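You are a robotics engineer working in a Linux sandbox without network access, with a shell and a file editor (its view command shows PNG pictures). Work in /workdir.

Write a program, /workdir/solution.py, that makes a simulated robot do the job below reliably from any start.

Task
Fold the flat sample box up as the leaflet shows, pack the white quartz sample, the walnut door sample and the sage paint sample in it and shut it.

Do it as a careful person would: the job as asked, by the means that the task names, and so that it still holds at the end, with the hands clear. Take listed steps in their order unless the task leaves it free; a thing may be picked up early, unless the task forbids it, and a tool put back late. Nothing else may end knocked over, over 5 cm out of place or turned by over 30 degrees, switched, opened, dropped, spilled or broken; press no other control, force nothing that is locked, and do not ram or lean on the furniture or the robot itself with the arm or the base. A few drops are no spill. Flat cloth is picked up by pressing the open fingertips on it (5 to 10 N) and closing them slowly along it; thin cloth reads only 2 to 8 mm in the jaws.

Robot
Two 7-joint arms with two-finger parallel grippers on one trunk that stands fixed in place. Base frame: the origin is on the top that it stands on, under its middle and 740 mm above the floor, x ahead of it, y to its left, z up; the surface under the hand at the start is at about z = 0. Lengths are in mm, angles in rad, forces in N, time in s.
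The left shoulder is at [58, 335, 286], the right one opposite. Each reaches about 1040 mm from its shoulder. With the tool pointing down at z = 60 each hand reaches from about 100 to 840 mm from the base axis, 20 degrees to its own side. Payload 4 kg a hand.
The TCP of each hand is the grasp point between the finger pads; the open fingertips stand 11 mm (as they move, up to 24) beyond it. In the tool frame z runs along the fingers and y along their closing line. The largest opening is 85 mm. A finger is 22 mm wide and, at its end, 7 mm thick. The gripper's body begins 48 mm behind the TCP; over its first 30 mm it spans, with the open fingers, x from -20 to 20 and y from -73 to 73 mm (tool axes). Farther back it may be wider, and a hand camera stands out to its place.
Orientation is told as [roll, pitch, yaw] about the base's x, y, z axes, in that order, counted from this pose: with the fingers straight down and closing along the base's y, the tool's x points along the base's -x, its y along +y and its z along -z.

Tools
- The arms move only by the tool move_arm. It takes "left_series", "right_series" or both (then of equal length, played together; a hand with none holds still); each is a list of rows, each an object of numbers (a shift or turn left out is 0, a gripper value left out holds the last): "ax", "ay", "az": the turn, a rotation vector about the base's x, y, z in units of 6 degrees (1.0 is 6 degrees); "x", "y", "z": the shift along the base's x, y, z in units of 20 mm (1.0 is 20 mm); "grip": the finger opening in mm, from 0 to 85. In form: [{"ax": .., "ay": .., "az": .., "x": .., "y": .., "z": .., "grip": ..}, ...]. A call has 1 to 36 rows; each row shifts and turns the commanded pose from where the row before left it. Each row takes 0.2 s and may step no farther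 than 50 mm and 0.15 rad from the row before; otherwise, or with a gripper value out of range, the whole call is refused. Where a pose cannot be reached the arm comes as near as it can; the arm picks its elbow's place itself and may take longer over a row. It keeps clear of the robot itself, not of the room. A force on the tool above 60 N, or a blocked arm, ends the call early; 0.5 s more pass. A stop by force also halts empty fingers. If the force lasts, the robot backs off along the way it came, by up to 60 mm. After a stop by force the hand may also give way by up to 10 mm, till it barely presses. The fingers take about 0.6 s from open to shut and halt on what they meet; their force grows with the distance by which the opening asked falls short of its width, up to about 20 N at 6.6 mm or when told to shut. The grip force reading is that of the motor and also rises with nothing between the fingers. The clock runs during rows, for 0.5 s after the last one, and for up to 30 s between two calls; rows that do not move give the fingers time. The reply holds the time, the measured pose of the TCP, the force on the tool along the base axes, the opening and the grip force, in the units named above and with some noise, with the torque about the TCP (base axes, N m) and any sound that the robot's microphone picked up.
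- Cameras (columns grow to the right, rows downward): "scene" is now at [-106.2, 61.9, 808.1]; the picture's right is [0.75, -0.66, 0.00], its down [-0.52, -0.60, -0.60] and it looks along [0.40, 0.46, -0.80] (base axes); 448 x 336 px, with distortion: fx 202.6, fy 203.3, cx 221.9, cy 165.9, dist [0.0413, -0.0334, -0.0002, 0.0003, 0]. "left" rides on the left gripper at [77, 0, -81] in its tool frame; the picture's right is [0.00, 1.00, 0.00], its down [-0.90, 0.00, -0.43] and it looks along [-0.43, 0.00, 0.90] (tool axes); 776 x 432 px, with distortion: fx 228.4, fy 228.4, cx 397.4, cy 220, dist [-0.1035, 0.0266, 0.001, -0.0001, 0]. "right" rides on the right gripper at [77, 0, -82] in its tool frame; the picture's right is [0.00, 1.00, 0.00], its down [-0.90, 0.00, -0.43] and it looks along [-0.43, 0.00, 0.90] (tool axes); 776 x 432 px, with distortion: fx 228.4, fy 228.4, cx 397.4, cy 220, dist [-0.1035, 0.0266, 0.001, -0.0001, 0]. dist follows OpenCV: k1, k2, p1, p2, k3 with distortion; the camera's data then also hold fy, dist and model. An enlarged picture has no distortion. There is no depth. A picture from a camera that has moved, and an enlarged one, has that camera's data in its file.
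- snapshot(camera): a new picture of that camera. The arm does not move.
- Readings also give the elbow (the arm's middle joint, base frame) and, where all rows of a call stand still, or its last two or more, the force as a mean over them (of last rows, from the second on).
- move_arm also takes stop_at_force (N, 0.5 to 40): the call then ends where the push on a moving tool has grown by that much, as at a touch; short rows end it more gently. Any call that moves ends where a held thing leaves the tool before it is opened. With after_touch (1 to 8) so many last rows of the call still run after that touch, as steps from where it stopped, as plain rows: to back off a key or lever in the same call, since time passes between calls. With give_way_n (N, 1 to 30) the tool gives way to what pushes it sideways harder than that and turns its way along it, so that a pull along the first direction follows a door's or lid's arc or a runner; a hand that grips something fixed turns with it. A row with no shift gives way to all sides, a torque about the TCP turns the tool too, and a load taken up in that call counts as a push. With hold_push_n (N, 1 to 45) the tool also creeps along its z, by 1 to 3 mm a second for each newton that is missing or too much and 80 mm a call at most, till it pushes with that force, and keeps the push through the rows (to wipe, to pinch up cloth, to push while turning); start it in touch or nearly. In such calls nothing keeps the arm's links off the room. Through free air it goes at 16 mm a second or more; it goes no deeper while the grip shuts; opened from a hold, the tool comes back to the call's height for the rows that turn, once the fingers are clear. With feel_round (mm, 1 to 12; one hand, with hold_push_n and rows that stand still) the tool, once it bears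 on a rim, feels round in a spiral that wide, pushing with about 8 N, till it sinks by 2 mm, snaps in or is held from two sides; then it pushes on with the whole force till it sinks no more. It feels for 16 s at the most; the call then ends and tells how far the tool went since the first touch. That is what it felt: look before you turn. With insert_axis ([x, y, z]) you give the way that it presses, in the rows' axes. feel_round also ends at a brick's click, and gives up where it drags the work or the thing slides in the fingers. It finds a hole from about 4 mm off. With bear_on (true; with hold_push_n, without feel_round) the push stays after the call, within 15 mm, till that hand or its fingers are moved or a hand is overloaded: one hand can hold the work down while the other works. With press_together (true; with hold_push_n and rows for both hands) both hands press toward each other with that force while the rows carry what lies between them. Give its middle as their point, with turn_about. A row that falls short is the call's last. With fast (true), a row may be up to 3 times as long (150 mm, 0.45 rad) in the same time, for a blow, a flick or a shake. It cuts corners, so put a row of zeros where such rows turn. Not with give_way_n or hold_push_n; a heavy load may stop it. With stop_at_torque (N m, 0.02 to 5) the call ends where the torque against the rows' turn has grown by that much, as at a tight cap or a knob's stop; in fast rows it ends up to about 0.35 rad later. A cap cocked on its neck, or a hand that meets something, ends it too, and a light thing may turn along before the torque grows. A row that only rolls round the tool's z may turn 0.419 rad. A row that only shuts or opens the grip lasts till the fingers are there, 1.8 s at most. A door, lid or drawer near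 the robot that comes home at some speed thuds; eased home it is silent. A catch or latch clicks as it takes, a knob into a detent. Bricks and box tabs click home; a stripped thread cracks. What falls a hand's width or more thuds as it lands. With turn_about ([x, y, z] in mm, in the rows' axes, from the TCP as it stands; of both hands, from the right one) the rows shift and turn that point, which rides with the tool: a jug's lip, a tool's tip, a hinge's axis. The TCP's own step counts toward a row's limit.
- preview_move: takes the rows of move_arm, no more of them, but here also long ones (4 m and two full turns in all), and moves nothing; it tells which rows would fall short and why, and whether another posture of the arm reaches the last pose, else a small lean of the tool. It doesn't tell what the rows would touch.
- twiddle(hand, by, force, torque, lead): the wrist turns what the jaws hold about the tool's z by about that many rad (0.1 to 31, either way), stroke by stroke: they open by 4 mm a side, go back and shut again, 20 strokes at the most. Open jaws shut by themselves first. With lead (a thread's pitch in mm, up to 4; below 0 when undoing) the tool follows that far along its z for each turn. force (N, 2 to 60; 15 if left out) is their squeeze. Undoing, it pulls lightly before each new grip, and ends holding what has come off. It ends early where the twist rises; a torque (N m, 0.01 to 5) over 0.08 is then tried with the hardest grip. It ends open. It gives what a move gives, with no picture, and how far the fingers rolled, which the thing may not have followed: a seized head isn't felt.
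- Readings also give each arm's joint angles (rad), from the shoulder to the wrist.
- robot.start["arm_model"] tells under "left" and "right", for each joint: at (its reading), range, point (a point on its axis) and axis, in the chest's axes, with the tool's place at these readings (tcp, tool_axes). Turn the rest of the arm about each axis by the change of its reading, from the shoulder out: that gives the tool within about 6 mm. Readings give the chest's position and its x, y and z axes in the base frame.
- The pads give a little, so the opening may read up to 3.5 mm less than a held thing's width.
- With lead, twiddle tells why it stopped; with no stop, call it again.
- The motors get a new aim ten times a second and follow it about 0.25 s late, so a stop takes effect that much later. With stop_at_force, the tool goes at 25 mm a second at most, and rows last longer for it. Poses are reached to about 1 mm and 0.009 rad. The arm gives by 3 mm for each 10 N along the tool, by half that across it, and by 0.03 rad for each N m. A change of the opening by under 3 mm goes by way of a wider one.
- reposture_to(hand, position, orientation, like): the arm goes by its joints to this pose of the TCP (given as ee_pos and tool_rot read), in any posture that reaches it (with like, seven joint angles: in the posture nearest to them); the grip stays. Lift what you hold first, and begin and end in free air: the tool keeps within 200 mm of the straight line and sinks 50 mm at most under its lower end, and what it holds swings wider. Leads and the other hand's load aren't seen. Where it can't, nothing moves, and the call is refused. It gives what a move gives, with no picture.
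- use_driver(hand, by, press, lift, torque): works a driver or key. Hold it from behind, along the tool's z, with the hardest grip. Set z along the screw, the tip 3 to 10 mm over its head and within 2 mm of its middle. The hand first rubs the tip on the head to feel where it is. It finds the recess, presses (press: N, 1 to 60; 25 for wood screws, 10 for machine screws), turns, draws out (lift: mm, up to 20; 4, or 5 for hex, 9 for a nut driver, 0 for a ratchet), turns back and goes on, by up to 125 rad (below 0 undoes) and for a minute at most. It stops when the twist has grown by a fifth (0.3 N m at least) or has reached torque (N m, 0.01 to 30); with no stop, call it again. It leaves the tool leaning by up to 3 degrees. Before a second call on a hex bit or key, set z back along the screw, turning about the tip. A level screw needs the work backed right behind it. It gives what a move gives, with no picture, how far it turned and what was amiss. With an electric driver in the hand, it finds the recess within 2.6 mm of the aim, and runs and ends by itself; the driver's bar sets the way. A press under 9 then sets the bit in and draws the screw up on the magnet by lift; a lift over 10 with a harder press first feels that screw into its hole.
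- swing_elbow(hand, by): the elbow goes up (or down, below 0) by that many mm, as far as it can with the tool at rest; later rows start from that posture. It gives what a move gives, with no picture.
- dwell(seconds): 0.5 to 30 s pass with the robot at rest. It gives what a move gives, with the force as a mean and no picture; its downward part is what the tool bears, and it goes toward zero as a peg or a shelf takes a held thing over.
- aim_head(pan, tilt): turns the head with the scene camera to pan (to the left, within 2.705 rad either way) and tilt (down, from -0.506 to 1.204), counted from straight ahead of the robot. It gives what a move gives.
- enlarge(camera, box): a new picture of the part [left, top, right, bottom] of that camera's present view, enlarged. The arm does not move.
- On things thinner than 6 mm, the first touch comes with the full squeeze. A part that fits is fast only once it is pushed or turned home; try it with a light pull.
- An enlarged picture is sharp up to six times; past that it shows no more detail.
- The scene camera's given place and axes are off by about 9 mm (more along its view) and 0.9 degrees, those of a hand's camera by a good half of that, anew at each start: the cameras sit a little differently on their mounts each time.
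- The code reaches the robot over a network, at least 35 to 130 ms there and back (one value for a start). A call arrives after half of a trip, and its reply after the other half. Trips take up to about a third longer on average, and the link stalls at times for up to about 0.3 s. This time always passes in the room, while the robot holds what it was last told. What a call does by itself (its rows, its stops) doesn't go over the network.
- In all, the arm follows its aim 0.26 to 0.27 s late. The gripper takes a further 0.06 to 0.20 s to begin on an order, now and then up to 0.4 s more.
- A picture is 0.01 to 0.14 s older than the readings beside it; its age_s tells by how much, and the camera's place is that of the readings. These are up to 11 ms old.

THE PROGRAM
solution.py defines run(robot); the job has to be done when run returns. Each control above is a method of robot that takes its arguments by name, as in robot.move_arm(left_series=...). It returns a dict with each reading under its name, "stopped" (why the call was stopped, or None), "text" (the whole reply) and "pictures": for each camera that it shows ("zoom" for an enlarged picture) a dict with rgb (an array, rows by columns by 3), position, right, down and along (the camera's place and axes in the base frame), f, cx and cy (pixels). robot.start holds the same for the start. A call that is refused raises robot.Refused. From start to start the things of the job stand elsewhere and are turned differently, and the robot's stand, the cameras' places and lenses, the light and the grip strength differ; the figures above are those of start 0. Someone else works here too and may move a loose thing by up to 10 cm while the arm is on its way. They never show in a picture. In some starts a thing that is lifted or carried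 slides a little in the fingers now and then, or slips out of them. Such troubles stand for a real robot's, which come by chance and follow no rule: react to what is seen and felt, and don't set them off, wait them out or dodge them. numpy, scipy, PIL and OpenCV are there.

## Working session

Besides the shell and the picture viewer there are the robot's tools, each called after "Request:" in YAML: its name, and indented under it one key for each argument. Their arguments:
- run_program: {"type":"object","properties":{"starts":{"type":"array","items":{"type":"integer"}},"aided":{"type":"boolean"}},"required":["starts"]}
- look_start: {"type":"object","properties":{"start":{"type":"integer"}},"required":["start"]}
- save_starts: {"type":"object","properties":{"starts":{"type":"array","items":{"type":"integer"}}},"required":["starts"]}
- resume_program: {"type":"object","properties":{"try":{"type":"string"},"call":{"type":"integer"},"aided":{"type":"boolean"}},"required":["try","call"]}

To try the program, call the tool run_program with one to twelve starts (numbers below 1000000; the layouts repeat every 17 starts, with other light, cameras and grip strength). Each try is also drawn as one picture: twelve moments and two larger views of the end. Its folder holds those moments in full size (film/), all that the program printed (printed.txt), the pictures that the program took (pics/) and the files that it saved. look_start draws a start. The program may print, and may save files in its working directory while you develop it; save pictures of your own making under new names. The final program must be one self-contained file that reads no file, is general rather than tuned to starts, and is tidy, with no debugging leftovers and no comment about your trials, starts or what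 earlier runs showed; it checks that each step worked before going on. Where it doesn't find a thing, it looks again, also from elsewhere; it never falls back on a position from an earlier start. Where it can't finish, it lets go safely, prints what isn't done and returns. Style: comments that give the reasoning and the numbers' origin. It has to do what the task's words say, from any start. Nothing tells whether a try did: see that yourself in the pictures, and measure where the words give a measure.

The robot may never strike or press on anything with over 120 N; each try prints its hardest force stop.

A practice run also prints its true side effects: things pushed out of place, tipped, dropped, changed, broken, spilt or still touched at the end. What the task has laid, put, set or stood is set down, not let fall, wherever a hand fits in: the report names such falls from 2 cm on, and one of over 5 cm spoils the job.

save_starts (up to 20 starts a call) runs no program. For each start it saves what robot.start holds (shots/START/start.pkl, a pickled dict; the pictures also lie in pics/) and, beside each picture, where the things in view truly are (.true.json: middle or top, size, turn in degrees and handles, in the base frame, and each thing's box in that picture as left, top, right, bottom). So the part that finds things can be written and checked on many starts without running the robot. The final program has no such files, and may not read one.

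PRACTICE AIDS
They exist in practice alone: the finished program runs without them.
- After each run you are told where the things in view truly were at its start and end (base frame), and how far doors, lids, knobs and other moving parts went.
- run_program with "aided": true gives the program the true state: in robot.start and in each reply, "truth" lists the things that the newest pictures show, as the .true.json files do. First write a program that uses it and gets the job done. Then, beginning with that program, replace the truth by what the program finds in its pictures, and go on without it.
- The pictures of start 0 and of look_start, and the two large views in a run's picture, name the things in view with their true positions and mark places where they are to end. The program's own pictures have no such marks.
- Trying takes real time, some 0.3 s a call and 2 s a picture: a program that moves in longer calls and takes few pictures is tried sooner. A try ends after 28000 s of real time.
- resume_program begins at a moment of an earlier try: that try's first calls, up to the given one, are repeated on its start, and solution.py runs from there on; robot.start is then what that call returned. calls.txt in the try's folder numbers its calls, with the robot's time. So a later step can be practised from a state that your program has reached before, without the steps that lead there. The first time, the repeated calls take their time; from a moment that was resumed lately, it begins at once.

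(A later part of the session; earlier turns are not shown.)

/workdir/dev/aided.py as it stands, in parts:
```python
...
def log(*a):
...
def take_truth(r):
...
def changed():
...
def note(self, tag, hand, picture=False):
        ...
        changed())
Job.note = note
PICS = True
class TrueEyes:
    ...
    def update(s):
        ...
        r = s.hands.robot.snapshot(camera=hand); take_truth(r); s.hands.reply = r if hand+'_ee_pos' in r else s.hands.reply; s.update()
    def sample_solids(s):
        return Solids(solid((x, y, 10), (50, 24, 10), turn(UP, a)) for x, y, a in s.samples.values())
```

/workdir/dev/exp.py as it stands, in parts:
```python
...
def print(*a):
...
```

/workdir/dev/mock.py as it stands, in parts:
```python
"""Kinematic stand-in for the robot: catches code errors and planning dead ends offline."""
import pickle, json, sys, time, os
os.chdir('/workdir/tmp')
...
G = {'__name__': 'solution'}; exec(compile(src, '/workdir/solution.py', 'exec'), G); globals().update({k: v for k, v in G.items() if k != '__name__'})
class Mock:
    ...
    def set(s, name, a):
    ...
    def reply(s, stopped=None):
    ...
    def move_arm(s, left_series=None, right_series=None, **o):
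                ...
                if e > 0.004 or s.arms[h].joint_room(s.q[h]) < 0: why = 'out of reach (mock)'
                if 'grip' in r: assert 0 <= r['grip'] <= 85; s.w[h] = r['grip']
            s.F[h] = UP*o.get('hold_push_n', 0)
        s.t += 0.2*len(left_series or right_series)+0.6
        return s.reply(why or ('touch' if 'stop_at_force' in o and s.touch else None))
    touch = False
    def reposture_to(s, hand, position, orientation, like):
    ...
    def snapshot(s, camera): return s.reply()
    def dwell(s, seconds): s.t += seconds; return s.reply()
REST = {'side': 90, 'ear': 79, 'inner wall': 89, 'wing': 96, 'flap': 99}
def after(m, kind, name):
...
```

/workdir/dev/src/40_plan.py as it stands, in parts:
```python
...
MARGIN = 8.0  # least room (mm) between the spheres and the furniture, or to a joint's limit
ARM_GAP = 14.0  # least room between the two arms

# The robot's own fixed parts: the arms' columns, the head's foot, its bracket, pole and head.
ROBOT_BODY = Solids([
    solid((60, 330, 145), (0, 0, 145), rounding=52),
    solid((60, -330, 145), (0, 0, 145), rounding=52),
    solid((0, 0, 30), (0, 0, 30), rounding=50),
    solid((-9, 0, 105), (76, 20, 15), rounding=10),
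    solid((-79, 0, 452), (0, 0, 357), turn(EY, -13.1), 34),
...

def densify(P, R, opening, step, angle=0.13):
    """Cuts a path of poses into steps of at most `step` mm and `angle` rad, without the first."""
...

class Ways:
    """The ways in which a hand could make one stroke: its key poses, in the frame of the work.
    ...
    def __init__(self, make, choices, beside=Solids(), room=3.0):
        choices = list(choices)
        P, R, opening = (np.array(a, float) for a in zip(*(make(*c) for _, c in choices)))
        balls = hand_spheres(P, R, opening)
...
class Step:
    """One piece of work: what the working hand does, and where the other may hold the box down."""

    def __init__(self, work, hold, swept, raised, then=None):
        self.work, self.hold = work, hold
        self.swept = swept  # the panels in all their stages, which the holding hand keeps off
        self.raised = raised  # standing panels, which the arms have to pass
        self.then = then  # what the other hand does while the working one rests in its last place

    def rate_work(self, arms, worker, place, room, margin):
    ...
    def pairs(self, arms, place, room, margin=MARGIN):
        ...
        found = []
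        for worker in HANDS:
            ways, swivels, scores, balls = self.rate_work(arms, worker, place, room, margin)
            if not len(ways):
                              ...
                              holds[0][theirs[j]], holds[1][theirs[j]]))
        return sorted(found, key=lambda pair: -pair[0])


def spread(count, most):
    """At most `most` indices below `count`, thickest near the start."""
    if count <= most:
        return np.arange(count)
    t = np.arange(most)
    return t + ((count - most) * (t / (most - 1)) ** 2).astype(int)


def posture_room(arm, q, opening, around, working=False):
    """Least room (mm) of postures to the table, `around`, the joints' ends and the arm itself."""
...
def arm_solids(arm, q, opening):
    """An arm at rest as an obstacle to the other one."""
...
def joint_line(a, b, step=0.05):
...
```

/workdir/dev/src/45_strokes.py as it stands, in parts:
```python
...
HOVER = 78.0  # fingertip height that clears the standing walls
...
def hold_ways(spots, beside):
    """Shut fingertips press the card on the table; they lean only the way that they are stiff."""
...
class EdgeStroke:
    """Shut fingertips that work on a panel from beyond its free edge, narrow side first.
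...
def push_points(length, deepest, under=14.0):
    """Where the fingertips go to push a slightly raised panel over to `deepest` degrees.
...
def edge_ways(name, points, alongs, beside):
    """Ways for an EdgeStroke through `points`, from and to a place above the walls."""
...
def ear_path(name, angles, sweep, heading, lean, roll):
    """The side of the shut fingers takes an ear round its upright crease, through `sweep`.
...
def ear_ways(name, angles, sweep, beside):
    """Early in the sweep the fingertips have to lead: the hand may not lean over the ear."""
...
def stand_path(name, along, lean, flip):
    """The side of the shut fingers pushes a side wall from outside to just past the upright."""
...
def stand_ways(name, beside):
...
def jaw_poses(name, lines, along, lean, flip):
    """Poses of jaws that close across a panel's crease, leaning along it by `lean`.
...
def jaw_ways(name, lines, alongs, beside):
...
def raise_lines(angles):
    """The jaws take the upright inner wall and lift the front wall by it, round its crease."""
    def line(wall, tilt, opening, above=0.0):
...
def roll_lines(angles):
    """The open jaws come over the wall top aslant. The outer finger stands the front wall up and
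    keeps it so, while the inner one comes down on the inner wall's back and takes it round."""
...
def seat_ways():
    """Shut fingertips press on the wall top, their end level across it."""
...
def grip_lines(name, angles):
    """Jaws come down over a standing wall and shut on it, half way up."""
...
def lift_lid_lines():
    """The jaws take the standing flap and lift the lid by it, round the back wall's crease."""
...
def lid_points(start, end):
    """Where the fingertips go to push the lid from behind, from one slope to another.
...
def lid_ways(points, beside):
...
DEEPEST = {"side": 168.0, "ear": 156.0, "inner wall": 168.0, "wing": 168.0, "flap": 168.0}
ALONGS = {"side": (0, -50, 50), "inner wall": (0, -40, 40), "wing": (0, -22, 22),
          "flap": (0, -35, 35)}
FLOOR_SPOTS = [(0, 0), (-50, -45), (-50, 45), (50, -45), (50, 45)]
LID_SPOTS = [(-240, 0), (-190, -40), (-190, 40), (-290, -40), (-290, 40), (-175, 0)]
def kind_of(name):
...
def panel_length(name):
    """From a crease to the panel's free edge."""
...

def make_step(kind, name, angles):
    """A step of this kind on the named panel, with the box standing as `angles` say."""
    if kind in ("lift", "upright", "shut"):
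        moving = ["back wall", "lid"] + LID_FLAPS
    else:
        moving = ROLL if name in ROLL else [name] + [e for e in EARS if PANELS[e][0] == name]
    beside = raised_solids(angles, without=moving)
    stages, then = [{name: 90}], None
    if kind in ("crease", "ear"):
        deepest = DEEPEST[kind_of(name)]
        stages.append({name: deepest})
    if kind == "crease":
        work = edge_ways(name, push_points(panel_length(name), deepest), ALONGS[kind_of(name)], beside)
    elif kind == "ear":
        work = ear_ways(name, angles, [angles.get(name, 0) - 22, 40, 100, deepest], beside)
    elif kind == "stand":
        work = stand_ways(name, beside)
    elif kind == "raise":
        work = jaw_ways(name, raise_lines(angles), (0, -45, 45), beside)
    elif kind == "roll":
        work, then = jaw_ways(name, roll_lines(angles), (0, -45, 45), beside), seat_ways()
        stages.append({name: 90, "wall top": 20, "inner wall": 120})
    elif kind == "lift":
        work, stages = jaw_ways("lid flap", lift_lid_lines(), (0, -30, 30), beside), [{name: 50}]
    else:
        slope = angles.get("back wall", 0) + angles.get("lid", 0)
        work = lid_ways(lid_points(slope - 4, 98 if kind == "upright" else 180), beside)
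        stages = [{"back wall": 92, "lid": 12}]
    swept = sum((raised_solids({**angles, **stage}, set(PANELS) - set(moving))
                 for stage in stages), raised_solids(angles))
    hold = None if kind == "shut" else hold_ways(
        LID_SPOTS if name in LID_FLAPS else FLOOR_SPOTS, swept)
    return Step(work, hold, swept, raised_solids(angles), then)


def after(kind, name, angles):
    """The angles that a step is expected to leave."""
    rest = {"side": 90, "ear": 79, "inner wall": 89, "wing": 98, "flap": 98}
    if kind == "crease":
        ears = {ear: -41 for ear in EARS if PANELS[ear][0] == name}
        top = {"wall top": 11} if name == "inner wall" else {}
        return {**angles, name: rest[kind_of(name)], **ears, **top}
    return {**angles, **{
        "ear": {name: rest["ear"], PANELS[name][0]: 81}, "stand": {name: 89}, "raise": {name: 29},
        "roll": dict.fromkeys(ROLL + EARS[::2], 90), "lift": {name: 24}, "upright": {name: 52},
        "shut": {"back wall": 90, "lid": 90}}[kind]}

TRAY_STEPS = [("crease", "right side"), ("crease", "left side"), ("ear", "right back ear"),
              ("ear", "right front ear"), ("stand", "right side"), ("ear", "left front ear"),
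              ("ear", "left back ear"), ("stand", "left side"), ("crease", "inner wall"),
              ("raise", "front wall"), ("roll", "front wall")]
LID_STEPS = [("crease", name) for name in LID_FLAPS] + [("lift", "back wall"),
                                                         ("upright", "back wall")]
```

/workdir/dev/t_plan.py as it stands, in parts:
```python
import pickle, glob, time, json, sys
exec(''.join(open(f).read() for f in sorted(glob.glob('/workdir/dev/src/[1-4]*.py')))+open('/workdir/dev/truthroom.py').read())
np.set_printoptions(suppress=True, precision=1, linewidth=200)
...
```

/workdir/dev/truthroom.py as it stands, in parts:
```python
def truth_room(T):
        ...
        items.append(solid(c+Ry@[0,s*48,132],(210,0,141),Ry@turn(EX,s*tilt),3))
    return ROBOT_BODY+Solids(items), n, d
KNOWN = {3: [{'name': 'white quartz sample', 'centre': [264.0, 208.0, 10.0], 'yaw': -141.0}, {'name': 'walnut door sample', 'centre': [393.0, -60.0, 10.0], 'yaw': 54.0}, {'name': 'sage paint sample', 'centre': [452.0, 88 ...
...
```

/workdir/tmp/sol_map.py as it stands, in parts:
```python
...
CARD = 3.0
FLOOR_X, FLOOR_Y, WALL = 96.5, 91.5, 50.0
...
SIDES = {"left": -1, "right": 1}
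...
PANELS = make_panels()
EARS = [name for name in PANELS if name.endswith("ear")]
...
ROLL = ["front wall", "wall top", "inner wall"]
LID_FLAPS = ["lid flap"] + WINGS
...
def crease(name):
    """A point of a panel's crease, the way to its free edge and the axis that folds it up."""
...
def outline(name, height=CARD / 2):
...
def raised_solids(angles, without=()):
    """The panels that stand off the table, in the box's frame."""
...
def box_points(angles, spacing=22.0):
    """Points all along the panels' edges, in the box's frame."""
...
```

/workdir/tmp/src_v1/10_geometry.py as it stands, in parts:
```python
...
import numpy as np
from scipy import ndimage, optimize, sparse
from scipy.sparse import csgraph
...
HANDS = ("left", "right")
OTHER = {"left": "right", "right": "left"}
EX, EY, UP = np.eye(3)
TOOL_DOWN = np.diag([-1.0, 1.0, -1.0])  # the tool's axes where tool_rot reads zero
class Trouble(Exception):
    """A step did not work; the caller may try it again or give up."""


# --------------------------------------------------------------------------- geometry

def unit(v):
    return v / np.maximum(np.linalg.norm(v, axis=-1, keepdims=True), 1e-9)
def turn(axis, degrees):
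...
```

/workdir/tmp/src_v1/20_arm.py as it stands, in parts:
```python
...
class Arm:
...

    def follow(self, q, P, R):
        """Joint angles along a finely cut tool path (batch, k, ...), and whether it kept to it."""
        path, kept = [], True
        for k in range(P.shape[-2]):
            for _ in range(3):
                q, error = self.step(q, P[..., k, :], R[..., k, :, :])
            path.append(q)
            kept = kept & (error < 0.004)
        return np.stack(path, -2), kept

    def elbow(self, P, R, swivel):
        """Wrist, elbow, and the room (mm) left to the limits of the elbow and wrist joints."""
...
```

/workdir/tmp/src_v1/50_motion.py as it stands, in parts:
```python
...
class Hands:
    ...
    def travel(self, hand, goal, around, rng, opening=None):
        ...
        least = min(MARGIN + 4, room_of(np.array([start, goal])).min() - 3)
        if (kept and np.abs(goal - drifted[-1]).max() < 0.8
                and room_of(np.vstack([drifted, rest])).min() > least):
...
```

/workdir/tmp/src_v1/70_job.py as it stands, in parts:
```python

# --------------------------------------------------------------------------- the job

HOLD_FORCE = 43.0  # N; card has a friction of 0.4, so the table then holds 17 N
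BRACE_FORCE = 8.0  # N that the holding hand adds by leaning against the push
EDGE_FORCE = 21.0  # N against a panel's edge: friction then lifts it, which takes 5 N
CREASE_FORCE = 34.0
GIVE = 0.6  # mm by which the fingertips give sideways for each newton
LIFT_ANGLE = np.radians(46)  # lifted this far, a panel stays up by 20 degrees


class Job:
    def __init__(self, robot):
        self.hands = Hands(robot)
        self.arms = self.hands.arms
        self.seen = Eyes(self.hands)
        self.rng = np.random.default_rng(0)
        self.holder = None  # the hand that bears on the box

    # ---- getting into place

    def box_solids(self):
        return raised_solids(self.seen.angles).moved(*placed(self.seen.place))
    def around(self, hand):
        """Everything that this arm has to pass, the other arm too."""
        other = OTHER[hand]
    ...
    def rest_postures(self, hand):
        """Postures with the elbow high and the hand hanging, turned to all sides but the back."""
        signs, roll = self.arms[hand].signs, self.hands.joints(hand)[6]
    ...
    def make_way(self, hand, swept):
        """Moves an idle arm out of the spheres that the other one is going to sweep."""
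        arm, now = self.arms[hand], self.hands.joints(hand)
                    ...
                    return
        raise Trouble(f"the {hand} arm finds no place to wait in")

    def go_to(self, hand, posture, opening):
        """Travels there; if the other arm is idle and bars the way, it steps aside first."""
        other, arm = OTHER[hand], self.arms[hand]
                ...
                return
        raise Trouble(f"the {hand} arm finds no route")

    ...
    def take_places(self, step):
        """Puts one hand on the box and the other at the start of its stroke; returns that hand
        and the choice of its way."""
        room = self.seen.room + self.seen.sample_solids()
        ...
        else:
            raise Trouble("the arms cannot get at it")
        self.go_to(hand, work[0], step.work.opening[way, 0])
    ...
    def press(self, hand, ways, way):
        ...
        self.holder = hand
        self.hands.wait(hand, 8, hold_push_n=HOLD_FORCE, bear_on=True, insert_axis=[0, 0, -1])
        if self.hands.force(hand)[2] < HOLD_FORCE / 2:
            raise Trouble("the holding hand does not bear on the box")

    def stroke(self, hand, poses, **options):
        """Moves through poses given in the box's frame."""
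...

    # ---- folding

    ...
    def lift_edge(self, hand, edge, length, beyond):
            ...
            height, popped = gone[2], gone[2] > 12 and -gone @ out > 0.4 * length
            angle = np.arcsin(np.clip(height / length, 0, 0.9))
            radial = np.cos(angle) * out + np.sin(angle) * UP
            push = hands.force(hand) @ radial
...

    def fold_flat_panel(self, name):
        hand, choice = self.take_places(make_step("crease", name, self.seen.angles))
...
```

```bash
cd /workdir; python3 - <<'EOF'
p='dev/src/20_arm.py'; s=open(p).read()
a=s.index('    def follow'); b=s.index('    def elbow')
s=s[:a]+'''    def follow(self, q, P, R):
        """Joint angles along a finely cut tool path (batch, k, ...), and where it kept to it."""
        path, kept = [], []
        for k in range(P.shape[-2]):
            for _ in range(3):
                q, error = self.step(q, P[..., k, :], R[..., k, :, :])
            path.append(q)
            kept.append(error < 0.004)
        return np.stack(path, -2), np.stack(kept, -1)

'''+s[b:]
open(p,'w').write(s)
p='dev/src/50_motion.py'; s=open(p).read()
s=s.replace("if (kept and np.abs(goal","if (kept.all() and np.abs(goal")
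open(p,'w').write(s)

p='dev/src/40_plan.py'; s=open(p).read()
s=s.replace('''    def __init__(self, work, hold, swept, raised, then=None):
        self.work, self.hold = work, hold
        self.swept = swept  # the panels in all their stages, which the holding hand keeps off
        self.raised = raised  # standing panels, which the arms have to pass
        self.then = then  # what the other hand does while the working one rests in its last place
''','''    def __init__(self, work, hold, stages, footing, then=None, workers=HANDS):
        self.work, self.hold, self.workers = work, hold, workers
        self.raised = raised_solids(stages[0])  # standing panels, which the arms have to pass
        self.points = np.vstack([box_points(angles, 40.0) for angles in stages])
        self.footing = footing  # points that have to be over the table
        self.then = then  # what the other hand does while the working one rests in its last place
''')
s=s.replace('''        for worker in HANDS:
            ways, swivels, scores, balls = self.rate_work''','''        for worker in self.workers:
            ways, swivels, scores, balls = self.rate_work''')
s=s.replace('''        return sorted(found, key=lambda pair: -pair[0])

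''','''        return sorted(found, key=lambda pair: -pair[0])

    def score(self, arms, place, room, margin=MARGIN):
        """How well the step can be done with the box in this place; None if not at all."""
        if (room.box_gap(self.points, place) < margin - 4
                or room.on_table(on_places(self.footing, place)).min() < margin):
            return None
        pairs = self.pairs(arms, place, room.solids, margin)
        return pairs[0][0] if pairs else None

''')
s=s.replace('''def densify(''','''def on_places(points, places):
    """Points of the box's frame in the room, for any batch of places."""
    R, t = placed(places)
    return points @ np.swapaxes(R, -1, -2) + t[..., None, :]


class Room:
    """What stands still: the furniture, the robot's body, and the table's free edges."""

    def __init__(self, furniture, edges):
        self.furniture, self.solids = furniture, furniture + ROBOT_BODY
        self.edges = np.array(edges, float)  # each: outward normal (x, y), distance from the origin

    def on_table(self, points):
        return (self.edges[:, 2] - points[..., :2] @ self.edges[:, :2].T).min(-1)

    def box_gap(self, points, places):
        """Room between the box and all this. Flat card passes under the robot's feet."""
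        high = points[points[:, 2] > 6]
        gap = self.furniture.distance(on_places(points, places)).min(-1)
        return np.minimum(gap, ROBOT_BODY.distance(on_places(high, places)).min(-1, initial=1e3))


def densify(''')
s+='''

class Slides:
    """All the places to which the box can be slid from where it lies, and the shortest ways."""

    CELL, TURN = 20.0, 7.5
    ARM = 3.5  # mm of travel that count as much as a degree of turn
    FLOOR = np.array([(x, y, 0) for x in (-60, 60) for y in (-60, 60)], float)

    def __init__(self, room, angles, place):
        self.room, self.points = room, box_points(angles, 36.0)
        count = np.array([61, 61, round(360 / self.TURN)])
        origin = (30, 30, 0)
        cells = np.stack(np.indices(count), -1) - origin
        self.places = (place + cells * [self.CELL, self.CELL, self.TURN]).reshape(-1, 3)
        self.coarse = (cells % 2 == 0).all(-1).ravel()
        self.start = np.ravel_multi_index(origin, count)
        middles = self.places * [1, 1, 0]
        maybe = np.flatnonzero((room.on_table(middles) > 60)
                               & (room.furniture.distance(middles) > FLOOR_Y))
        self.gaps = np.full(len(self.places), -1.0)
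        for part in np.array_split(maybe, len(maybe) // 4000 + 1):
            self.gaps[part] = self.gap(self.places[part])
        self.gaps[self.start] = max(self.gaps[self.start], 5.0)
        toll = 1 + np.clip(30 - self.gaps, 0, None) ** 2 / 60
        number, rows, columns, costs = np.arange(len(toll)).reshape(count), [], [], []
        for move in itertools.product((-1, 0, 1), repeat=3):
            if move > (0, 0, 0):
                inner = (slice(1, -1), slice(1, -1))
                a, b = number[inner].ravel(), np.roll(number, move, (0, 1, 2))[inner].ravel()
                free = np.minimum(self.gaps[a], self.gaps[b]) > 4
                length = np.linalg.norm(np.multiply(move, [self.CELL, self.CELL, self.TURN * self.ARM]))
                rows.append(a[free])
                columns.append(b[free])
                costs.append(length * (toll[a[free]] + toll[b[free]]) / 2)
        graph = sparse.csr_matrix((np.concatenate(costs), (np.concatenate(rows), np.concatenate(columns))),
                                  shape=(len(toll),) * 2)
        self.costs, self.before = csgraph.dijkstra(graph, False, self.start, True)

    def gap(self, places):
        footing = self.room.on_table(on_places(self.FLOOR, places)).min(-1)
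        return np.minimum(self.room.box_gap(self.points, places), footing)

    def line(self, a, b):
        size = np.linalg.norm((b - a) * [1, 1, self.ARM])
        return np.linspace(a, b, int(size / 15) + 2)

    def path(self, index):
        """The way to a place, straightened and finely cut."""
        cells = [index]
        while cells[0] != self.start:
            cells.insert(0, self.before[cells[0]])
        places = self.places[cells]
        places[:, 2] = np.degrees(np.unwrap(np.radians(places[:, 2])))
        path, i = [places[:1]], 0
        while i < len(cells) - 1:
            j = next(j for j in range(len(cells) - 1, i, -1) if j == i + 1
                     or self.gap(self.line(places[i], places[j])).min()
                     > min(self.gaps[cells[i:j + 1]].min() - 2, 22))
            path.append(self.line(places[i], places[j])[1:])
            i = j
        return np.vstack(path)

    def best_for(self, steps, arms):
        """The place that suits the first step and as many after it as can be, or None."""
        def rate(index):
            scores = []
            for step in steps:
                score = step.score(arms, self.places[index], self.room, 2 * MARGIN)
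                if score is None or scores and score < FAIR_SCORE:
                    break
                scores.append(score)
            if not scores:
                return None
            return 7 * len(scores) + min(scores) + np.mean(scores) / 2 - self.costs[index] / 60

        reached = np.isfinite(self.costs) & (self.gaps > 14)
        worth = {i: rate(i) for i in np.flatnonzero(reached & self.coarse)}
        for _ in range(2):  # then the finer cells round the best ones
            found = sorted((i for i in worth if worth[i] is not None), key=worth.get)
            for best in found[-3:]:
                apart = np.abs(self.places - self.places[best])
                near = (apart[:, :2].max(1) < 1.5 * self.CELL) & (np.abs(wrap(apart[:, 2])) < 1.5 * self.TURN)
                worth.update({i: rate(i) for i in np.flatnonzero(near & reached) if i not in worth})
        return max((i for i in worth if worth[i] is not None), key=worth.get, default=None)
'''
s=s.replace('''ARM_GAP = 14.0  # least room between the two arms
''','''ARM_GAP = 14.0  # least room between the two arms
FAIR_SCORE = 30.0  # below this score of a step, the hands lean far or have little room
''')
open(p,'w').write(s)

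p='dev/src/45_strokes.py'; s=open(p).read()
a=s.index('def make_step'); b=s.index('def after')
s=s[:a]+'''def make_step(kind, name, angles):
    """A step of this kind on the named panel, with the box standing as `angles` say."""
    if kind in ("lift", "upright", "shut"):
        moving = ["back wall", "lid"] + LID_FLAPS
    else:
        moving = ROLL if name in ROLL else [name] + [e for e in EARS if PANELS[e][0] == name]
    beside = raised_solids(angles, without=moving)
    stages, then = [{name: 90}], None
    footing = outline("floor") * 0.8
    if kind in ("crease", "ear"):
        deepest = DEEPEST[kind_of(name)]
        stages.append({name: deepest})
    if kind == "crease":
        length, alongs = panel_length(name), ALONGS[kind_of(name)]
        work = edge_ways(name, push_points(length, deepest), alongs, beside)
        point, out, axis = crease(name)
        footing = np.vstack([footing] + [point + (length + 36) * out + a * axis for a in alongs])
    elif kind == "ear":
        work = ear_ways(name, angles, [angles.get(name, 0) - 22, 40, 100, deepest], beside)
    elif kind == "stand":
        work = stand_ways(name, beside)
    elif kind == "raise":
        work = jaw_ways(name, raise_lines(angles), (0, -45, 45), beside)
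    elif kind == "roll":
        work, then = jaw_ways(name, roll_lines(angles), (0, -45, 45), beside), seat_ways()
        stages.append({name: 90, "wall top": 20, "inner wall": 120})
    elif kind == "lift":
        work, stages = jaw_ways("lid flap", lift_lid_lines(), (0, -30, 30), beside), [{name: 50}]
    else:
        slope = angles.get("back wall", 0) + angles.get("lid", 0)
        work = lid_ways(lid_points(slope - 4, 98 if kind == "upright" else 180), beside)
        stages = [{"back wall": 92, "lid": 12}]
    if name in LID_FLAPS:
        footing = np.vstack([footing, outline("lid")])
    stages = [angles] + [{**angles, **stage} for stage in stages]
    swept = sum((raised_solids(stage, set(PANELS) - set(moving)) for stage in stages[1:]),
                raised_solids(angles))
    hold = None if kind == "shut" else hold_ways(
        LID_SPOTS if name in LID_FLAPS else FLOOR_SPOTS, swept)
    return Step(work, hold, stages, footing, then)


# The samples, measured in pictures; and their places in the box (x, y, turn). The first lies
# across at the back, where the gap between the ears leaves room for a finger. That keeps all
# three 10 mm from where the lid's flap and wings come down, with a finger's room between them.
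SAMPLE_HALF = np.array([50.0, 24.0, 10.0])
BERTHS = {"white quartz sample": (-55.0, 0.0, 90.0), "walnut door sample": (24.0, -32.0, 0.0),
          "sage paint sample": (24.0, 32.0, 0.0)}
GRASP_LEANS = (0, -14, 14, -28, 28)


def grasp_pose(lean, flip):
    """The TCP's pose in a sample's frame: jaws across it, fingertips 5 mm above its underside."""
    R = turn(UP, 90 - 90 * flip) @ turn(EY, lean) @ TOOL_DOWN
    return (10 - 5 * np.cos(np.radians(lean * 3))) * 0 * UP + (
        5 + abs(R[2, 0]) * TIP_HALF[0]) * UP - tip_reach(48) * R[:, 2], R


def grasp_ways(spot, height, opening, beside, leans=GRASP_LEANS):
    """Ways to take a sample up from a spot, or to put it down there."""
    turned, shift = placed(spot)

    def make(lean, flip):
        P, R = grasp_pose(lean, flip)
        P = turned @ P + shift + height * UP
        return [P + HOVER * UP, P], [turned @ R] * 2, [opening] * 2

    return Ways(make, [(abs(lean) * 0.5, (lean, flip)) for lean in leans for flip in (1, -1)],
                beside, room=0.0)


def pack_step(name, angles, workers=HANDS):
    work = grasp_ways(BERTHS[name], CARD, 56.0, raised_solids(angles), leans=GRASP_LEANS[:3])
    return Step(work, None, [angles], outline("floor"), workers=workers)


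'''.replace("(10 - 5 * np.cos(np.radians(lean * 3))) * 0 * UP + (\n        5 + abs","(5 + abs")+s[b:]
s=s.replace('''        "shut": {"back wall": 90, "lid": 90}}[kind]}''','''        "pack": {}, "shut": {"back wall": 90, "lid": 90}}[kind]}''')
s=s.replace('''    return {**angles, **{
        "ear": {name: rest["ear"], PANELS[name][0]: 81}, "stand"''','''    if kind == "ear":
        return {**angles, name: rest["ear"], PANELS[name][0]: 81}
    return {**angles, **{
        "stand"''')
s+='''STEPS = TRAY_STEPS + LID_STEPS + [("pack", name) for name in BERTHS] + [("shut", "lid")]
'''
open(p,'w').write(s)
EOF
cat > dev/src/65_crew.py <<'EOF'


# --------------------------------------------------------------------------- the two hands at work

HOLD_FORCE = 43.0  # N; card has a friction of 0.4, so the table then holds 17 N
PRESSING = dict(hold_push_n=HOLD_FORCE, bear_on=True, insert_axis=[0, 0, -1])


class Crew:
    """Brings the hands to their places at the box, and the box and the samples to theirs."""

    def __init__(self, robot):
        self.hands = Hands(robot)
        self.arms = self.hands.arms
        self.seen = Eyes(self.hands)
        self.rng = np.random.default_rng(0)
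        self.holder = None  # the hand that holds the box

    # ---- getting into place

    def box_solids(self):
        return raised_solids(self.seen.angles).moved(*placed(self.seen.place))

    def obstacles(self, but=None):
        return self.seen.room.solids + self.seen.sample_solids(but)

    def around(self, hand):
        """Everything that this arm has to pass, the other arm too."""
        other = OTHER[hand]
        return (self.obstacles() + self.box_solids()
                + arm_solids(self.arms[other], self.hands.joints(other), self.hands.grip[other]))

    def in_room(self, poses):
        """Poses of the box's frame in the robot's."""
        turned, shift = placed(self.seen.place)
        return poses[0] @ turned.T + shift, turned @ poses[1], poses[2]

    def posture_for(self, hand, poses, swivel, around):
        """A posture from which the arm, left to itself, goes through the poses; and its spheres."""
        arm = self.arms[hand]
        starts = arm.postures(poses[0][0], poses[1][0], swivel)
        P, R, opening = densify(*poses, 20.0, 0.1)
        paths, kept = arm.follow(starts, P, R)
        room = posture_room(arm, paths, opening, around, working=True).min(1)
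        good = np.flatnonzero(kept.all(1) & (room > MARGIN / 2) & (arm.joint_room(starts) > MARGIN))
        if not len(good):
            return None
        best = min(good, key=lambda i: np.abs(starts[i] - self.hands.joints(hand)).max())
        return starts[best], arm.spheres(paths[best], opening)

    def let_go(self):
        """Takes the holding hand off the box."""
        if self.holder:
            hand, self.holder = self.holder, None
            self.hands.aim[hand] = self.hands.pose(hand)
            at = self.hands.aim[hand][0]
            self.hands.must_move(hand, at + np.outer([6, 55], UP))
            self.note("let go", hand)
            self.hands.must_move(hand, at + HOVER * UP)

    def rest_postures(self, hand):
        """Postures with the elbow high and the hand hanging, turned to all sides but the back."""
        signs, roll = self.arms[hand].signs, self.hands.joints(hand)[6]
        return np.array([np.r_[np.array([a, lift, 0, bend, 0, 2.9 - bend - lift]) * signs[:6],
                               np.clip(roll, -2.6, 2.6)]
                         for a in np.radians(range(-120, 121, 15))
                         for lift, bend in ((0.0, 1.5), (-0.35, 1.75))])

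    def make_way(self, hand, swept):
        """Moves an idle arm out of the spheres that the other one is going to sweep."""
        arm, now = self.arms[hand], self.hands.joints(hand)
        rests = np.vstack([now, self.rest_postures(hand)])
        swept = swept.reshape(1, -1, 3)
        gaps = gap_between(arm.spheres(rests, self.hands.grip[hand]), RADII, swept,
                           np.tile(RADII, swept.shape[1] // len(RADII)))[:, 0]
        if gaps[0] > 2 * ARM_GAP:
            return
        room = posture_room(arm, rests, self.hands.grip[hand], self.around(hand))
        cost = np.abs(rests - now).max(1) - np.minimum(gaps, 200) / 200 - np.minimum(room, 60) / 60
        for i in np.argsort(cost):
            if i and gaps[i] > 3 * ARM_GAP and room[i] > 2 * MARGIN:
                if self.hands.travel(hand, rests[i], self.around(hand), self.rng):
                    return
        raise Trouble(f"the {hand} arm finds no place to wait in")

    def keep_off(self, hand, points):
        """Moves an idle arm away if the box is going to pass through these points near it."""
        balls = self.arms[hand].spheres(self.hands.joints(hand), self.hands.grip[hand])
        points = points.reshape(1, -1, 3)
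        if gap_between(balls[None], RADII, points, np.zeros(points.shape[1]))[0, 0] < 2 * MARGIN:
            self.make_way(hand, np.concatenate([balls[None]] * 2))

    def go_to(self, hand, posture, opening):
        """Travels there; if the other arm is idle and bars the way, it steps aside first."""
        other, arm = OTHER[hand], self.arms[hand]
        if self.holder != other:
            self.make_way(other, arm.spheres(posture, opening))
        if self.hands.travel(hand, posture, self.around(hand), self.rng, opening):
            return
        if self.holder != other:
            self.make_way(other, arm.spheres(joint_line(self.hands.joints(hand), posture), opening))
            if self.hands.travel(hand, posture, self.around(hand), self.rng, opening):
                return
        raise Trouble(f"the {hand} arm finds no route")

    def join(self, ways, rated, least=-np.inf):
        """Brings the free hand to the start of one of its rated ways, while the holding hand
        stays where it is; tells which way, or None."""
        hand, place = OTHER[self.holder], self.seen.place
        holding = self.arms[self.holder].spheres(self.hands.joints(self.holder),
                                                 self.hands.grip[self.holder])[None]
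        numbers, swivels, scores, balls = rated
        if not len(numbers):
            return None
        gaps = gap_between(balls.reshape(len(balls), -1, 3), np.tile(RADII, balls.shape[1]),
                           holding, RADII)[:, 0]
        order = np.argsort(-scores - np.minimum(gaps, 40) / 2)
        for i in order[((gaps > ARM_GAP / 2) & (scores > least))[order]][:10]:
            found = self.posture_for(hand, ways.path(numbers[i], place), swivels[i], self.obstacles())
            if (found and gap_between(found[1], RADII, holding, RADII).min() > ARM_GAP / 2
                    and self.hands.travel(hand, found[0], self.around(hand), self.rng,
                                          ways.opening[numbers[i], 0])):
                return numbers[i]
        return None

    def hold_suits(self, step):
        """Whether the holding hand can stay where it is for this step."""
        if not self.holder or step.hold is None or self.hands.force(self.holder)[2] < 30:
            return False
        R, t = placed(self.seen.place)
        P, rot = self.hands.pose(self.holder)
        spots = step.hold.P[:, -1] + TIP * step.hold.R[:, -1, :, 2]
        balls = (self.arms[self.holder].spheres(self.hands.joints(self.holder), 0) - t) @ R
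        return (np.linalg.norm(spots - R.T @ (P + TIP * rot[:, 2] - t), axis=1).min() < 20
                and (step.hold.beside.distance(balls) - RADII)[FINGER_SPHERES:].min() > 6)

    def take_places(self, step):
        """Puts one hand on the box and the other at the start of its stroke; returns that hand
        and the choice of its way."""
        room, place = self.obstacles(), self.seen.place
        pairs = step.pairs(self.arms, place, room)
        if self.hold_suits(step) and pairs:
            hand = OTHER[self.holder]
            best = max(step.rate_work(self.arms, h, place, room, MARGIN)[2].max(initial=-1e3)
                       for h in HANDS)
            way = self.join(step.work, step.rate_work(self.arms, hand, place, room, MARGIN), best - 14)
            if way is not None:
                self.seen.look(hand)
                return hand, step.work.choices[way]
        self.let_go()
        postures = {}

        def posture(hand, ways, way, swivel):
            key = hand, id(ways), way, swivel
            if key not in postures and len(postures) < 40:
                postures[key] = self.posture_for(hand, ways.path(way, place), swivel, room)
            return postures.get(key)

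        for _, hand, way, swivel, hold, hold_swivel in pairs:
            work = posture(hand, step.work, way, swivel)
            if not work:
                continue
            if hold is None:
                self.make_way(OTHER[hand], work[1])
                self.keep_off(OTHER[hand], on_places(step.points, place))
                break
            press = posture(OTHER[hand], step.hold, hold, hold_swivel)
            if press and gap_between(work[1], RADII, press[1], RADII).min() > ARM_GAP / 2:
                self.go_to(OTHER[hand], press[0], 0)
                self.seen.look(OTHER[hand])
                self.press(OTHER[hand], step.hold, hold)
                break
        else:
            raise OutOfReach("the arms cannot get at it")
        self.go_to(hand, work[0], step.work.opening[way, 0])
        self.seen.look(hand)
        return hand, step.work.choices[way]

    def press(self, hand, ways, way):
        P, R, _ = ways.path(way, self.seen.place)
        self.hands.must_move(hand, [P[0], P[1] + 10 * UP], R[0], step=30.0)
        self.hands.must_move(hand, P[1] + UP, step=5.0)
        self.holder = hand
        self.hands.wait(hand, 8, **PRESSING)
        if self.hands.force(hand)[2] < HOLD_FORCE / 2:
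            raise Trouble("the holding hand does not bear on the box")

    # ---- sliding the box

    def shift_box(self, steps):
        """Slides the box to where the first of these steps, and more if possible, can be done."""
        self.let_go()
        slides = Slides(self.seen.room, self.seen.angles, self.seen.place)
        best = slides.best_for(steps, self.arms)
        if best is None:
            raise Trouble("there is no place on the table where the arms can get at it")
        path = slides.path(best)
        self.trace("slide", path[0], path[-1], len(path))
        self.clear(on_places(slides.points, path), path[-1])
        for _ in range(6):
            path = path[self.slide(path, slides.points):]
            if len(path) == 1:
                return
        raise Trouble("the box could not be slid all the way")

    def slide(self, path, points):
        """Takes the box by a standing wall along as much of the path as one grip allows; tells
        how many places it passed."""
        angles, room = self.seen.angles, self.obstacles()
        walls = [side + " side" for side in SIDES if angles.get(side + " side", 0) > 70]
        walls += ["front wall"] * (angles.get("wall top", 0) > 75)
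        turned, shift = placed(path)
        found = []
        for wall, hand in itertools.product(walls, HANDS):
            ways = jaw_ways(wall, grip_lines(wall, angles), (0, -45, 45),
                            raised_solids(angles, without=ROLL if wall in ROLL else [wall]))
            arm = self.arms[hand]
            numbers, swivels, scores, _ = (a[:24] for a in ways.rate(
                arm, path[0], room, self.box_solids(), MARGIN))
            if not len(numbers):
                continue
            starts = np.vstack([arm.postures(*(a[0] for a in ways.path(n, path[0])[:2]), swivel)
                                for n, swivel in zip(numbers, swivels)])
            numbers, scores = np.repeat(numbers, 2), np.repeat(scores, 2)
            P = np.einsum("kij,nj->nki", turned, ways.P[numbers, -1]) + shift
            R = turned @ ways.R[numbers, -1][:, None]
            down = P[:, :1] + np.array([54.0, 36.0, 18.0])[:, None] * UP
            q, kept = arm.follow(starts, np.concatenate([down, P], 1),
                                 np.concatenate([R[:, :1]] * 3 + [R], 1))
            free = posture_room(arm, q, 48.0, room, working=True)
            passed = np.cumprod(kept & (free > MARGIN), 1).sum(1) - 4
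            for i in np.flatnonzero((passed > 0) & (arm.joint_room(starts) > MARGIN)):
                worth = (6 * passed[i] + 40 * (passed[i] == len(path) - 1) + scores[i] / 2
                         - 4 * np.abs(starts[i] - self.hands.joints(hand)).max())
                found.append((worth, hand, ways, numbers[i], starts[i], q[i, :passed[i] + 4]))
        if not found:
            raise Trouble("no hand can take the box by a wall")
        _, hand, ways, way, posture, q = max(found, key=lambda grip: grip[0])
        path = path[:len(q) - 3]
        self.make_way(OTHER[hand], self.arms[hand].spheres(q[::2], 48.0))
        self.keep_off(OTHER[hand], on_places(points, path[::3]))
        self.go_to(hand, posture, ways.opening[way, 0])
        self.seen.look(hand)
        P, R, opening = ways.path(way, self.seen.place)
        self.hands.must_move(hand, P[:2], R[:2], opening[:2], step=20.0)
        self.hands.must_move(hand, P[2], R[2], 0)
        self.hands.wait(hand, 3)
        self.note("gripped", hand)
        if self.hands.width(hand) < 0.8:
            raise Trouble("the jaws missed the wall")
        turned, shift = placed(path)
        P, R = turned @ ways.P[way, -1] + shift, turned @ ways.R[way, -1]
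        self.hands.must_move(hand, P, R, 0)
        self.note("slid", hand)
        self.seen.place = path[-1]
        self.hands.set_grip(hand, 40)
        self.hands.must_move(hand, P[-1] + (HOVER - 20) * UP, step=25.0)
        self.seen.look(hand)
        return len(path) - 1

    # ---- carrying samples

    def loose(self):
        return [name for name in BERTHS if name not in self.packed]

    def clear(self, points, place):
        """Carries aside the samples that lie near these points, which the box is going to pass."""
        points = points.reshape(-1, 3)
        for name in self.loose():
            body = Solids([sample_solid(self.seen.samples[name])])
            if body.distance(points * [1, 1, 0]).min() < 25:
                self.put_aside(name, points, place)

    def put_aside(self, name, points, place):
        """Puts a sample down on a free spot as far as can be from the box's coming place."""
        room = self.seen.room
        spots = np.stack(np.meshgrid(*[np.arange(-900.0, 901, 30)] * 2, [0.0]), -1).reshape(-1, 3)
        spots = spots[(room.on_table(spots) > 70) & (room.solids.distance(spots + 10 * UP) > 100)
                      & (self.seen.sample_solids(name).distance(spots) > 85)]
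        points = np.vstack([points, on_places(box_points(self.seen.angles), self.seen.place)])
        apart = spatial.cKDTree(points[:, :2]).query(spots[:, :2])[0]
        worth = np.minimum(apart, 160) + np.minimum(np.linalg.norm(spots[:, :2] - place[:2], axis=1), 520) / 2
        here = self.seen.samples[name]
        worth -= np.linalg.norm(spots[:, :2] - here[:2], axis=1) / 8
        for hand in self.takers(name):
            span = np.linalg.norm((spots - self.arms[hand].shoulder)[:, :2], axis=1)
            usable = np.flatnonzero((apart > 75) & (span > 290) & (span < 680))
            for i in usable[np.argsort(-worth[usable])][:12]:
                for yaw in (here[2], here[2] + 90):
                    if self.carry(name, hand, np.array([*spots[i, :2], yaw]), 0.0, GRASP_LEANS, 70.0):
                        return
        raise Trouble(f"there is no place to put the {name} aside")

    def take_ways(self, name, leans=GRASP_LEANS):
        beside = self.seen.sample_solids(name) + self.box_solids()
        return grasp_ways(self.seen.samples[name], 0.0, 72.0, beside, leans)

    def takers(self, name):
        """The hands that can take a sample up, the better one first."""
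        ways = self.take_ways(name)
        scores = {hand: ways.rate(self.arms[hand], np.zeros(3), self.seen.room.solids,
                                  self.box_solids(), MARGIN)[2].max(initial=-1e3) for hand in HANDS}
        return sorted((hand for hand in HANDS if scores[hand] > -1e3), key=scores.get, reverse=True)

    def carry_line(self, name, goal, floor, bulge):
        """Places and heights of a sample on its way: low, but over whatever lies between."""
        start = self.seen.samples[name]
        t = np.linspace(0, 1, int(np.linalg.norm((goal - start) * [1, 1, 1.5]) / 15) + 3)[:, None]
        aside = np.cross(UP, unit((goal - start) * [1, 1, 0]))
        line = start + t * (goal - start) + 4 * t * (1 - t) * bulge * aside
        body = on_places(np.array(list(itertools.product((-52, -26, 0, 26, 52), (-36, 0, 36), [0]))), line)
        around = self.obstacles(name) + self.box_solids()
        levels = np.array([16.0, 34.0, 67.0])
        free = np.array([np.minimum(around.distance(body + z * UP),
                                    around.distance(body + (z + 25) * UP)).min(1) > 11 for z in levels])
        if not free[-1].all():
            return None
        heights = ndimage.maximum_filter1d(levels[free.argmax(0)], 5, mode="nearest")
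        return np.vstack([line[0], line, line[-1]]), np.r_[0, heights, floor]

    def carry(self, name, hand, goal, floor, leans, release):
        """Takes a sample to `goal` on a floor of that height; False if this hand cannot."""
        arm, around = self.arms[hand], self.seen.room.solids

        def poses(line, heights, lean, flip):
            P, R = grasp_pose(lean, flip)
            turned, shift = placed(line)
            return turned @ P + shift + heights[:, None] * UP, turned @ R

        ways = self.take_ways(name, leans)
        numbers, swivels, _, _ = ways.rate(arm, np.zeros(3), around, self.box_solids(), MARGIN)
        start = self.seen.samples[name]
        least = start[2] + wrap(goal[2] - start[2], 180)
        ends = (least, least - 180 * np.sign(least - start[2]))
        for bulge, (way, swivel), yaw in itertools.product(
                (0, -90, 90), list(zip(numbers, swivels))[:8], ends):
            route = self.carry_line(name, np.array([*goal[:2], yaw]), floor, bulge)
            if route is None:
                continue
            P, R = poses(*route, *ways.choices[way])
            keys = (np.vstack([ways.P[way, 0], P, P[-1] + HOVER * UP]),
                    np.concatenate([R[:1], R, R[-1:]]), np.full(len(P) + 2, 56.0))
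            found = self.posture_for(hand, keys, swivel, around)
            if found and (self.box_solids().distance(found[1]) - RADII)[:, FINGER_SPHERES:].min() > 0:
                break
        else:
            return False
        self.let_go()
        self.make_way(OTHER[hand], found[1][::2])
        self.go_to(hand, found[0], 72.0)
        self.seen.look(hand)
        hands = self.hands
        if np.linalg.norm(self.seen.samples[name][:2] - start[:2]) > 25:
            raise Trouble(f"the {name} has been moved")
        self.seen.samples[name][2] = start[2] + wrap(self.seen.samples[name][2] - start[2], 180)
        P, R = poses(*self.carry_line(name, np.array([*goal[:2], yaw]), floor, bulge) or route,
                     *ways.choices[way])
        hands.must_move(hand, [P[0] + 45 * UP, P[0]], R[0], 72, step=18.0)
        hands.set_grip(hand, 0)
        self.note("grasped", hand)
        if abs(hands.width(hand) - 2 * SAMPLE_HALF[1] + 1.5) > 4:
            raise Trouble(f"the jaws did not shut on the {name}")
        hands.must_move(hand, np.vstack([P[1:-1], P[-1] + 7 * UP]), R[1:], step=18.0)
        self.note("carried", hand)
        hands.move(hand, P[-1] - 4 * UP, step=4.0, stop_at_force=4.0)
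        self.note("down", hand)
        hands.set_grip(hand, release)
        self.seen.samples[name] = np.array([*goal[:2], yaw])
        hands.must_move(hand, P[-1] + HOVER * UP, step=25.0)
        self.seen.look(hand)
        return True
EOF
python3 - <<'EOF'
p='/workdir/dev/src/70_job.py'; s=open(p).read()
a=s.index('    def stroke(self')
s='''

# --------------------------------------------------------------------------- the job

BRACE_FORCE = 8.0  # N that the holding hand adds by leaning against the push
EDGE_FORCE = 21.0  # N against a panel's edge: friction then lifts it, which takes 5 N
CREASE_FORCE = 34.0
GIVE = 0.6  # mm by which the fingertips give sideways for each newton
LIFT_ANGLE = np.radians(46)  # lifted this far, a panel stays up by 20 degrees


class Job(Crew):
    def __init__(self, robot):
        super().__init__(robot)
        self.packed = set()

    def stroke(self, hand, poses, **options):
        """Moves through poses given in the box's frame."""
        self.hands.must_move(hand, *self.in_room(poses), **options)

'''+s[s.index('    # ---- folding'):]
s=s.replace('''hold_push_n=HOLD_FORCE, bear_on=True,
                   insert_axis=[0, 0, -1])''','**PRESSING)')
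s=s.replace('''            angle = np.arcsin(np.clip(height / length, 0, 0.9))
''','''            if height < 4 and -gone @ out > 9 or hands.force(self.holder)[2] < HOLD_FORCE / 2:
                raise Trouble("the box slides away under the holding hand")
            angle = np.arcsin(np.clip(height / length, 0, 0.9))
''')
a=s.index('    def fold_flat_panel')
s=s[:a]+'''    def fold_flat_panel(self, name, hand, choice):
        edge = EdgeStroke(name, *choice)
        length = panel_length(name)
        points = push_points(length, DEEPEST[kind_of(name)])
        self.brace(placed(self.seen.place)[0] @ edge.out)
        if self.seen.angles.get(name, 0) < 14 and not self.lift_edge(hand, edge, length, 18):
            raise Trouble("its edge slips off the fingertips")
        self.stroke(hand, edge.poses([(points[0][0], 12), points[0]]), step=15.0)
        self.stroke(hand, edge.poses(points), step=7.0)
        self.note("deepest", hand)
        self.hands.wait(hand, 24, hold_push_n=CREASE_FORCE, insert_axis=[0, 0, -1])
        self.note("creased", hand)
        x, z = points[-1]
        self.stroke(hand, edge.poses([(x + 12, z + 30), (x + 30, HOVER + 30)]), step=20.0)

    def fold_ear(self, name, hand, choice):
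        angles = self.seen.angles
        sweep = np.linspace(angles.get(name, 0) - 22, DEEPEST["ear"], 14)
        P, R, opening = ear_path(name, angles, sweep, *choice)
        self.stroke(hand, (P[:2], R[:2], opening[:2]), step=20.0)
        for k in range(2, 9):
            self.stroke(hand, (P[k:k + 1], R[k:k + 1], opening[k:k + 1]), step=12.0)
            self.note(f"ear {sweep[k - 1]:.0f}", hand)
            if np.linalg.norm(self.hands.force(hand)) > 14:
                raise Trouble("the ear is stuck")
        self.stroke(hand, (P[9:-1], R[9:-1], opening[9:-1]), step=12.0)
        self.note("deepest", hand)
        P, R, opening = ear_path(name, angles, [120, 85], *choice)
        self.stroke(hand, (P[1:], R[1:], opening[1:]), step=20.0)

    def stand_side(self, name, hand, choice):
        P, R, opening = self.in_room(stand_path(*choice))
        self.hands.must_move(hand, P[:2], R[:2], 0, step=25.0)
        self.hands.must_move(hand, P[2], step=8.0)
        self.note("pushed", hand)
        self.hands.must_move(hand, P[3:], step=20.0)

    def pinch_and_lift(self, hand, poses, back):
        """The jaws come down, shut, lift, wait for the crease to set, and leave by the last poses."""
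        hands = self.hands
        P, R, opening = self.in_room(poses)
        hands.work(hand, P[:2], R[:2], opening[:2], step=20.0)
        hands.work(hand, P[2:3], R[2:3], opening[2:3])
        hands.wait(hand, 2)
        self.note("pinched", hand)
        hands.work(hand, P[3:-back], R[3:-back], opening[3:-back], step=10.0)
        hands.wait(hand, 8)
        self.note("raised", hand)
        hands.work(hand, P[-back:], R[-back:], opening[-back:], step=14.0)

    def raise_front(self, name, hand, choice):
        self.pinch_and_lift(hand, jaw_poses(name, raise_lines(self.seen.angles), *choice), 2)

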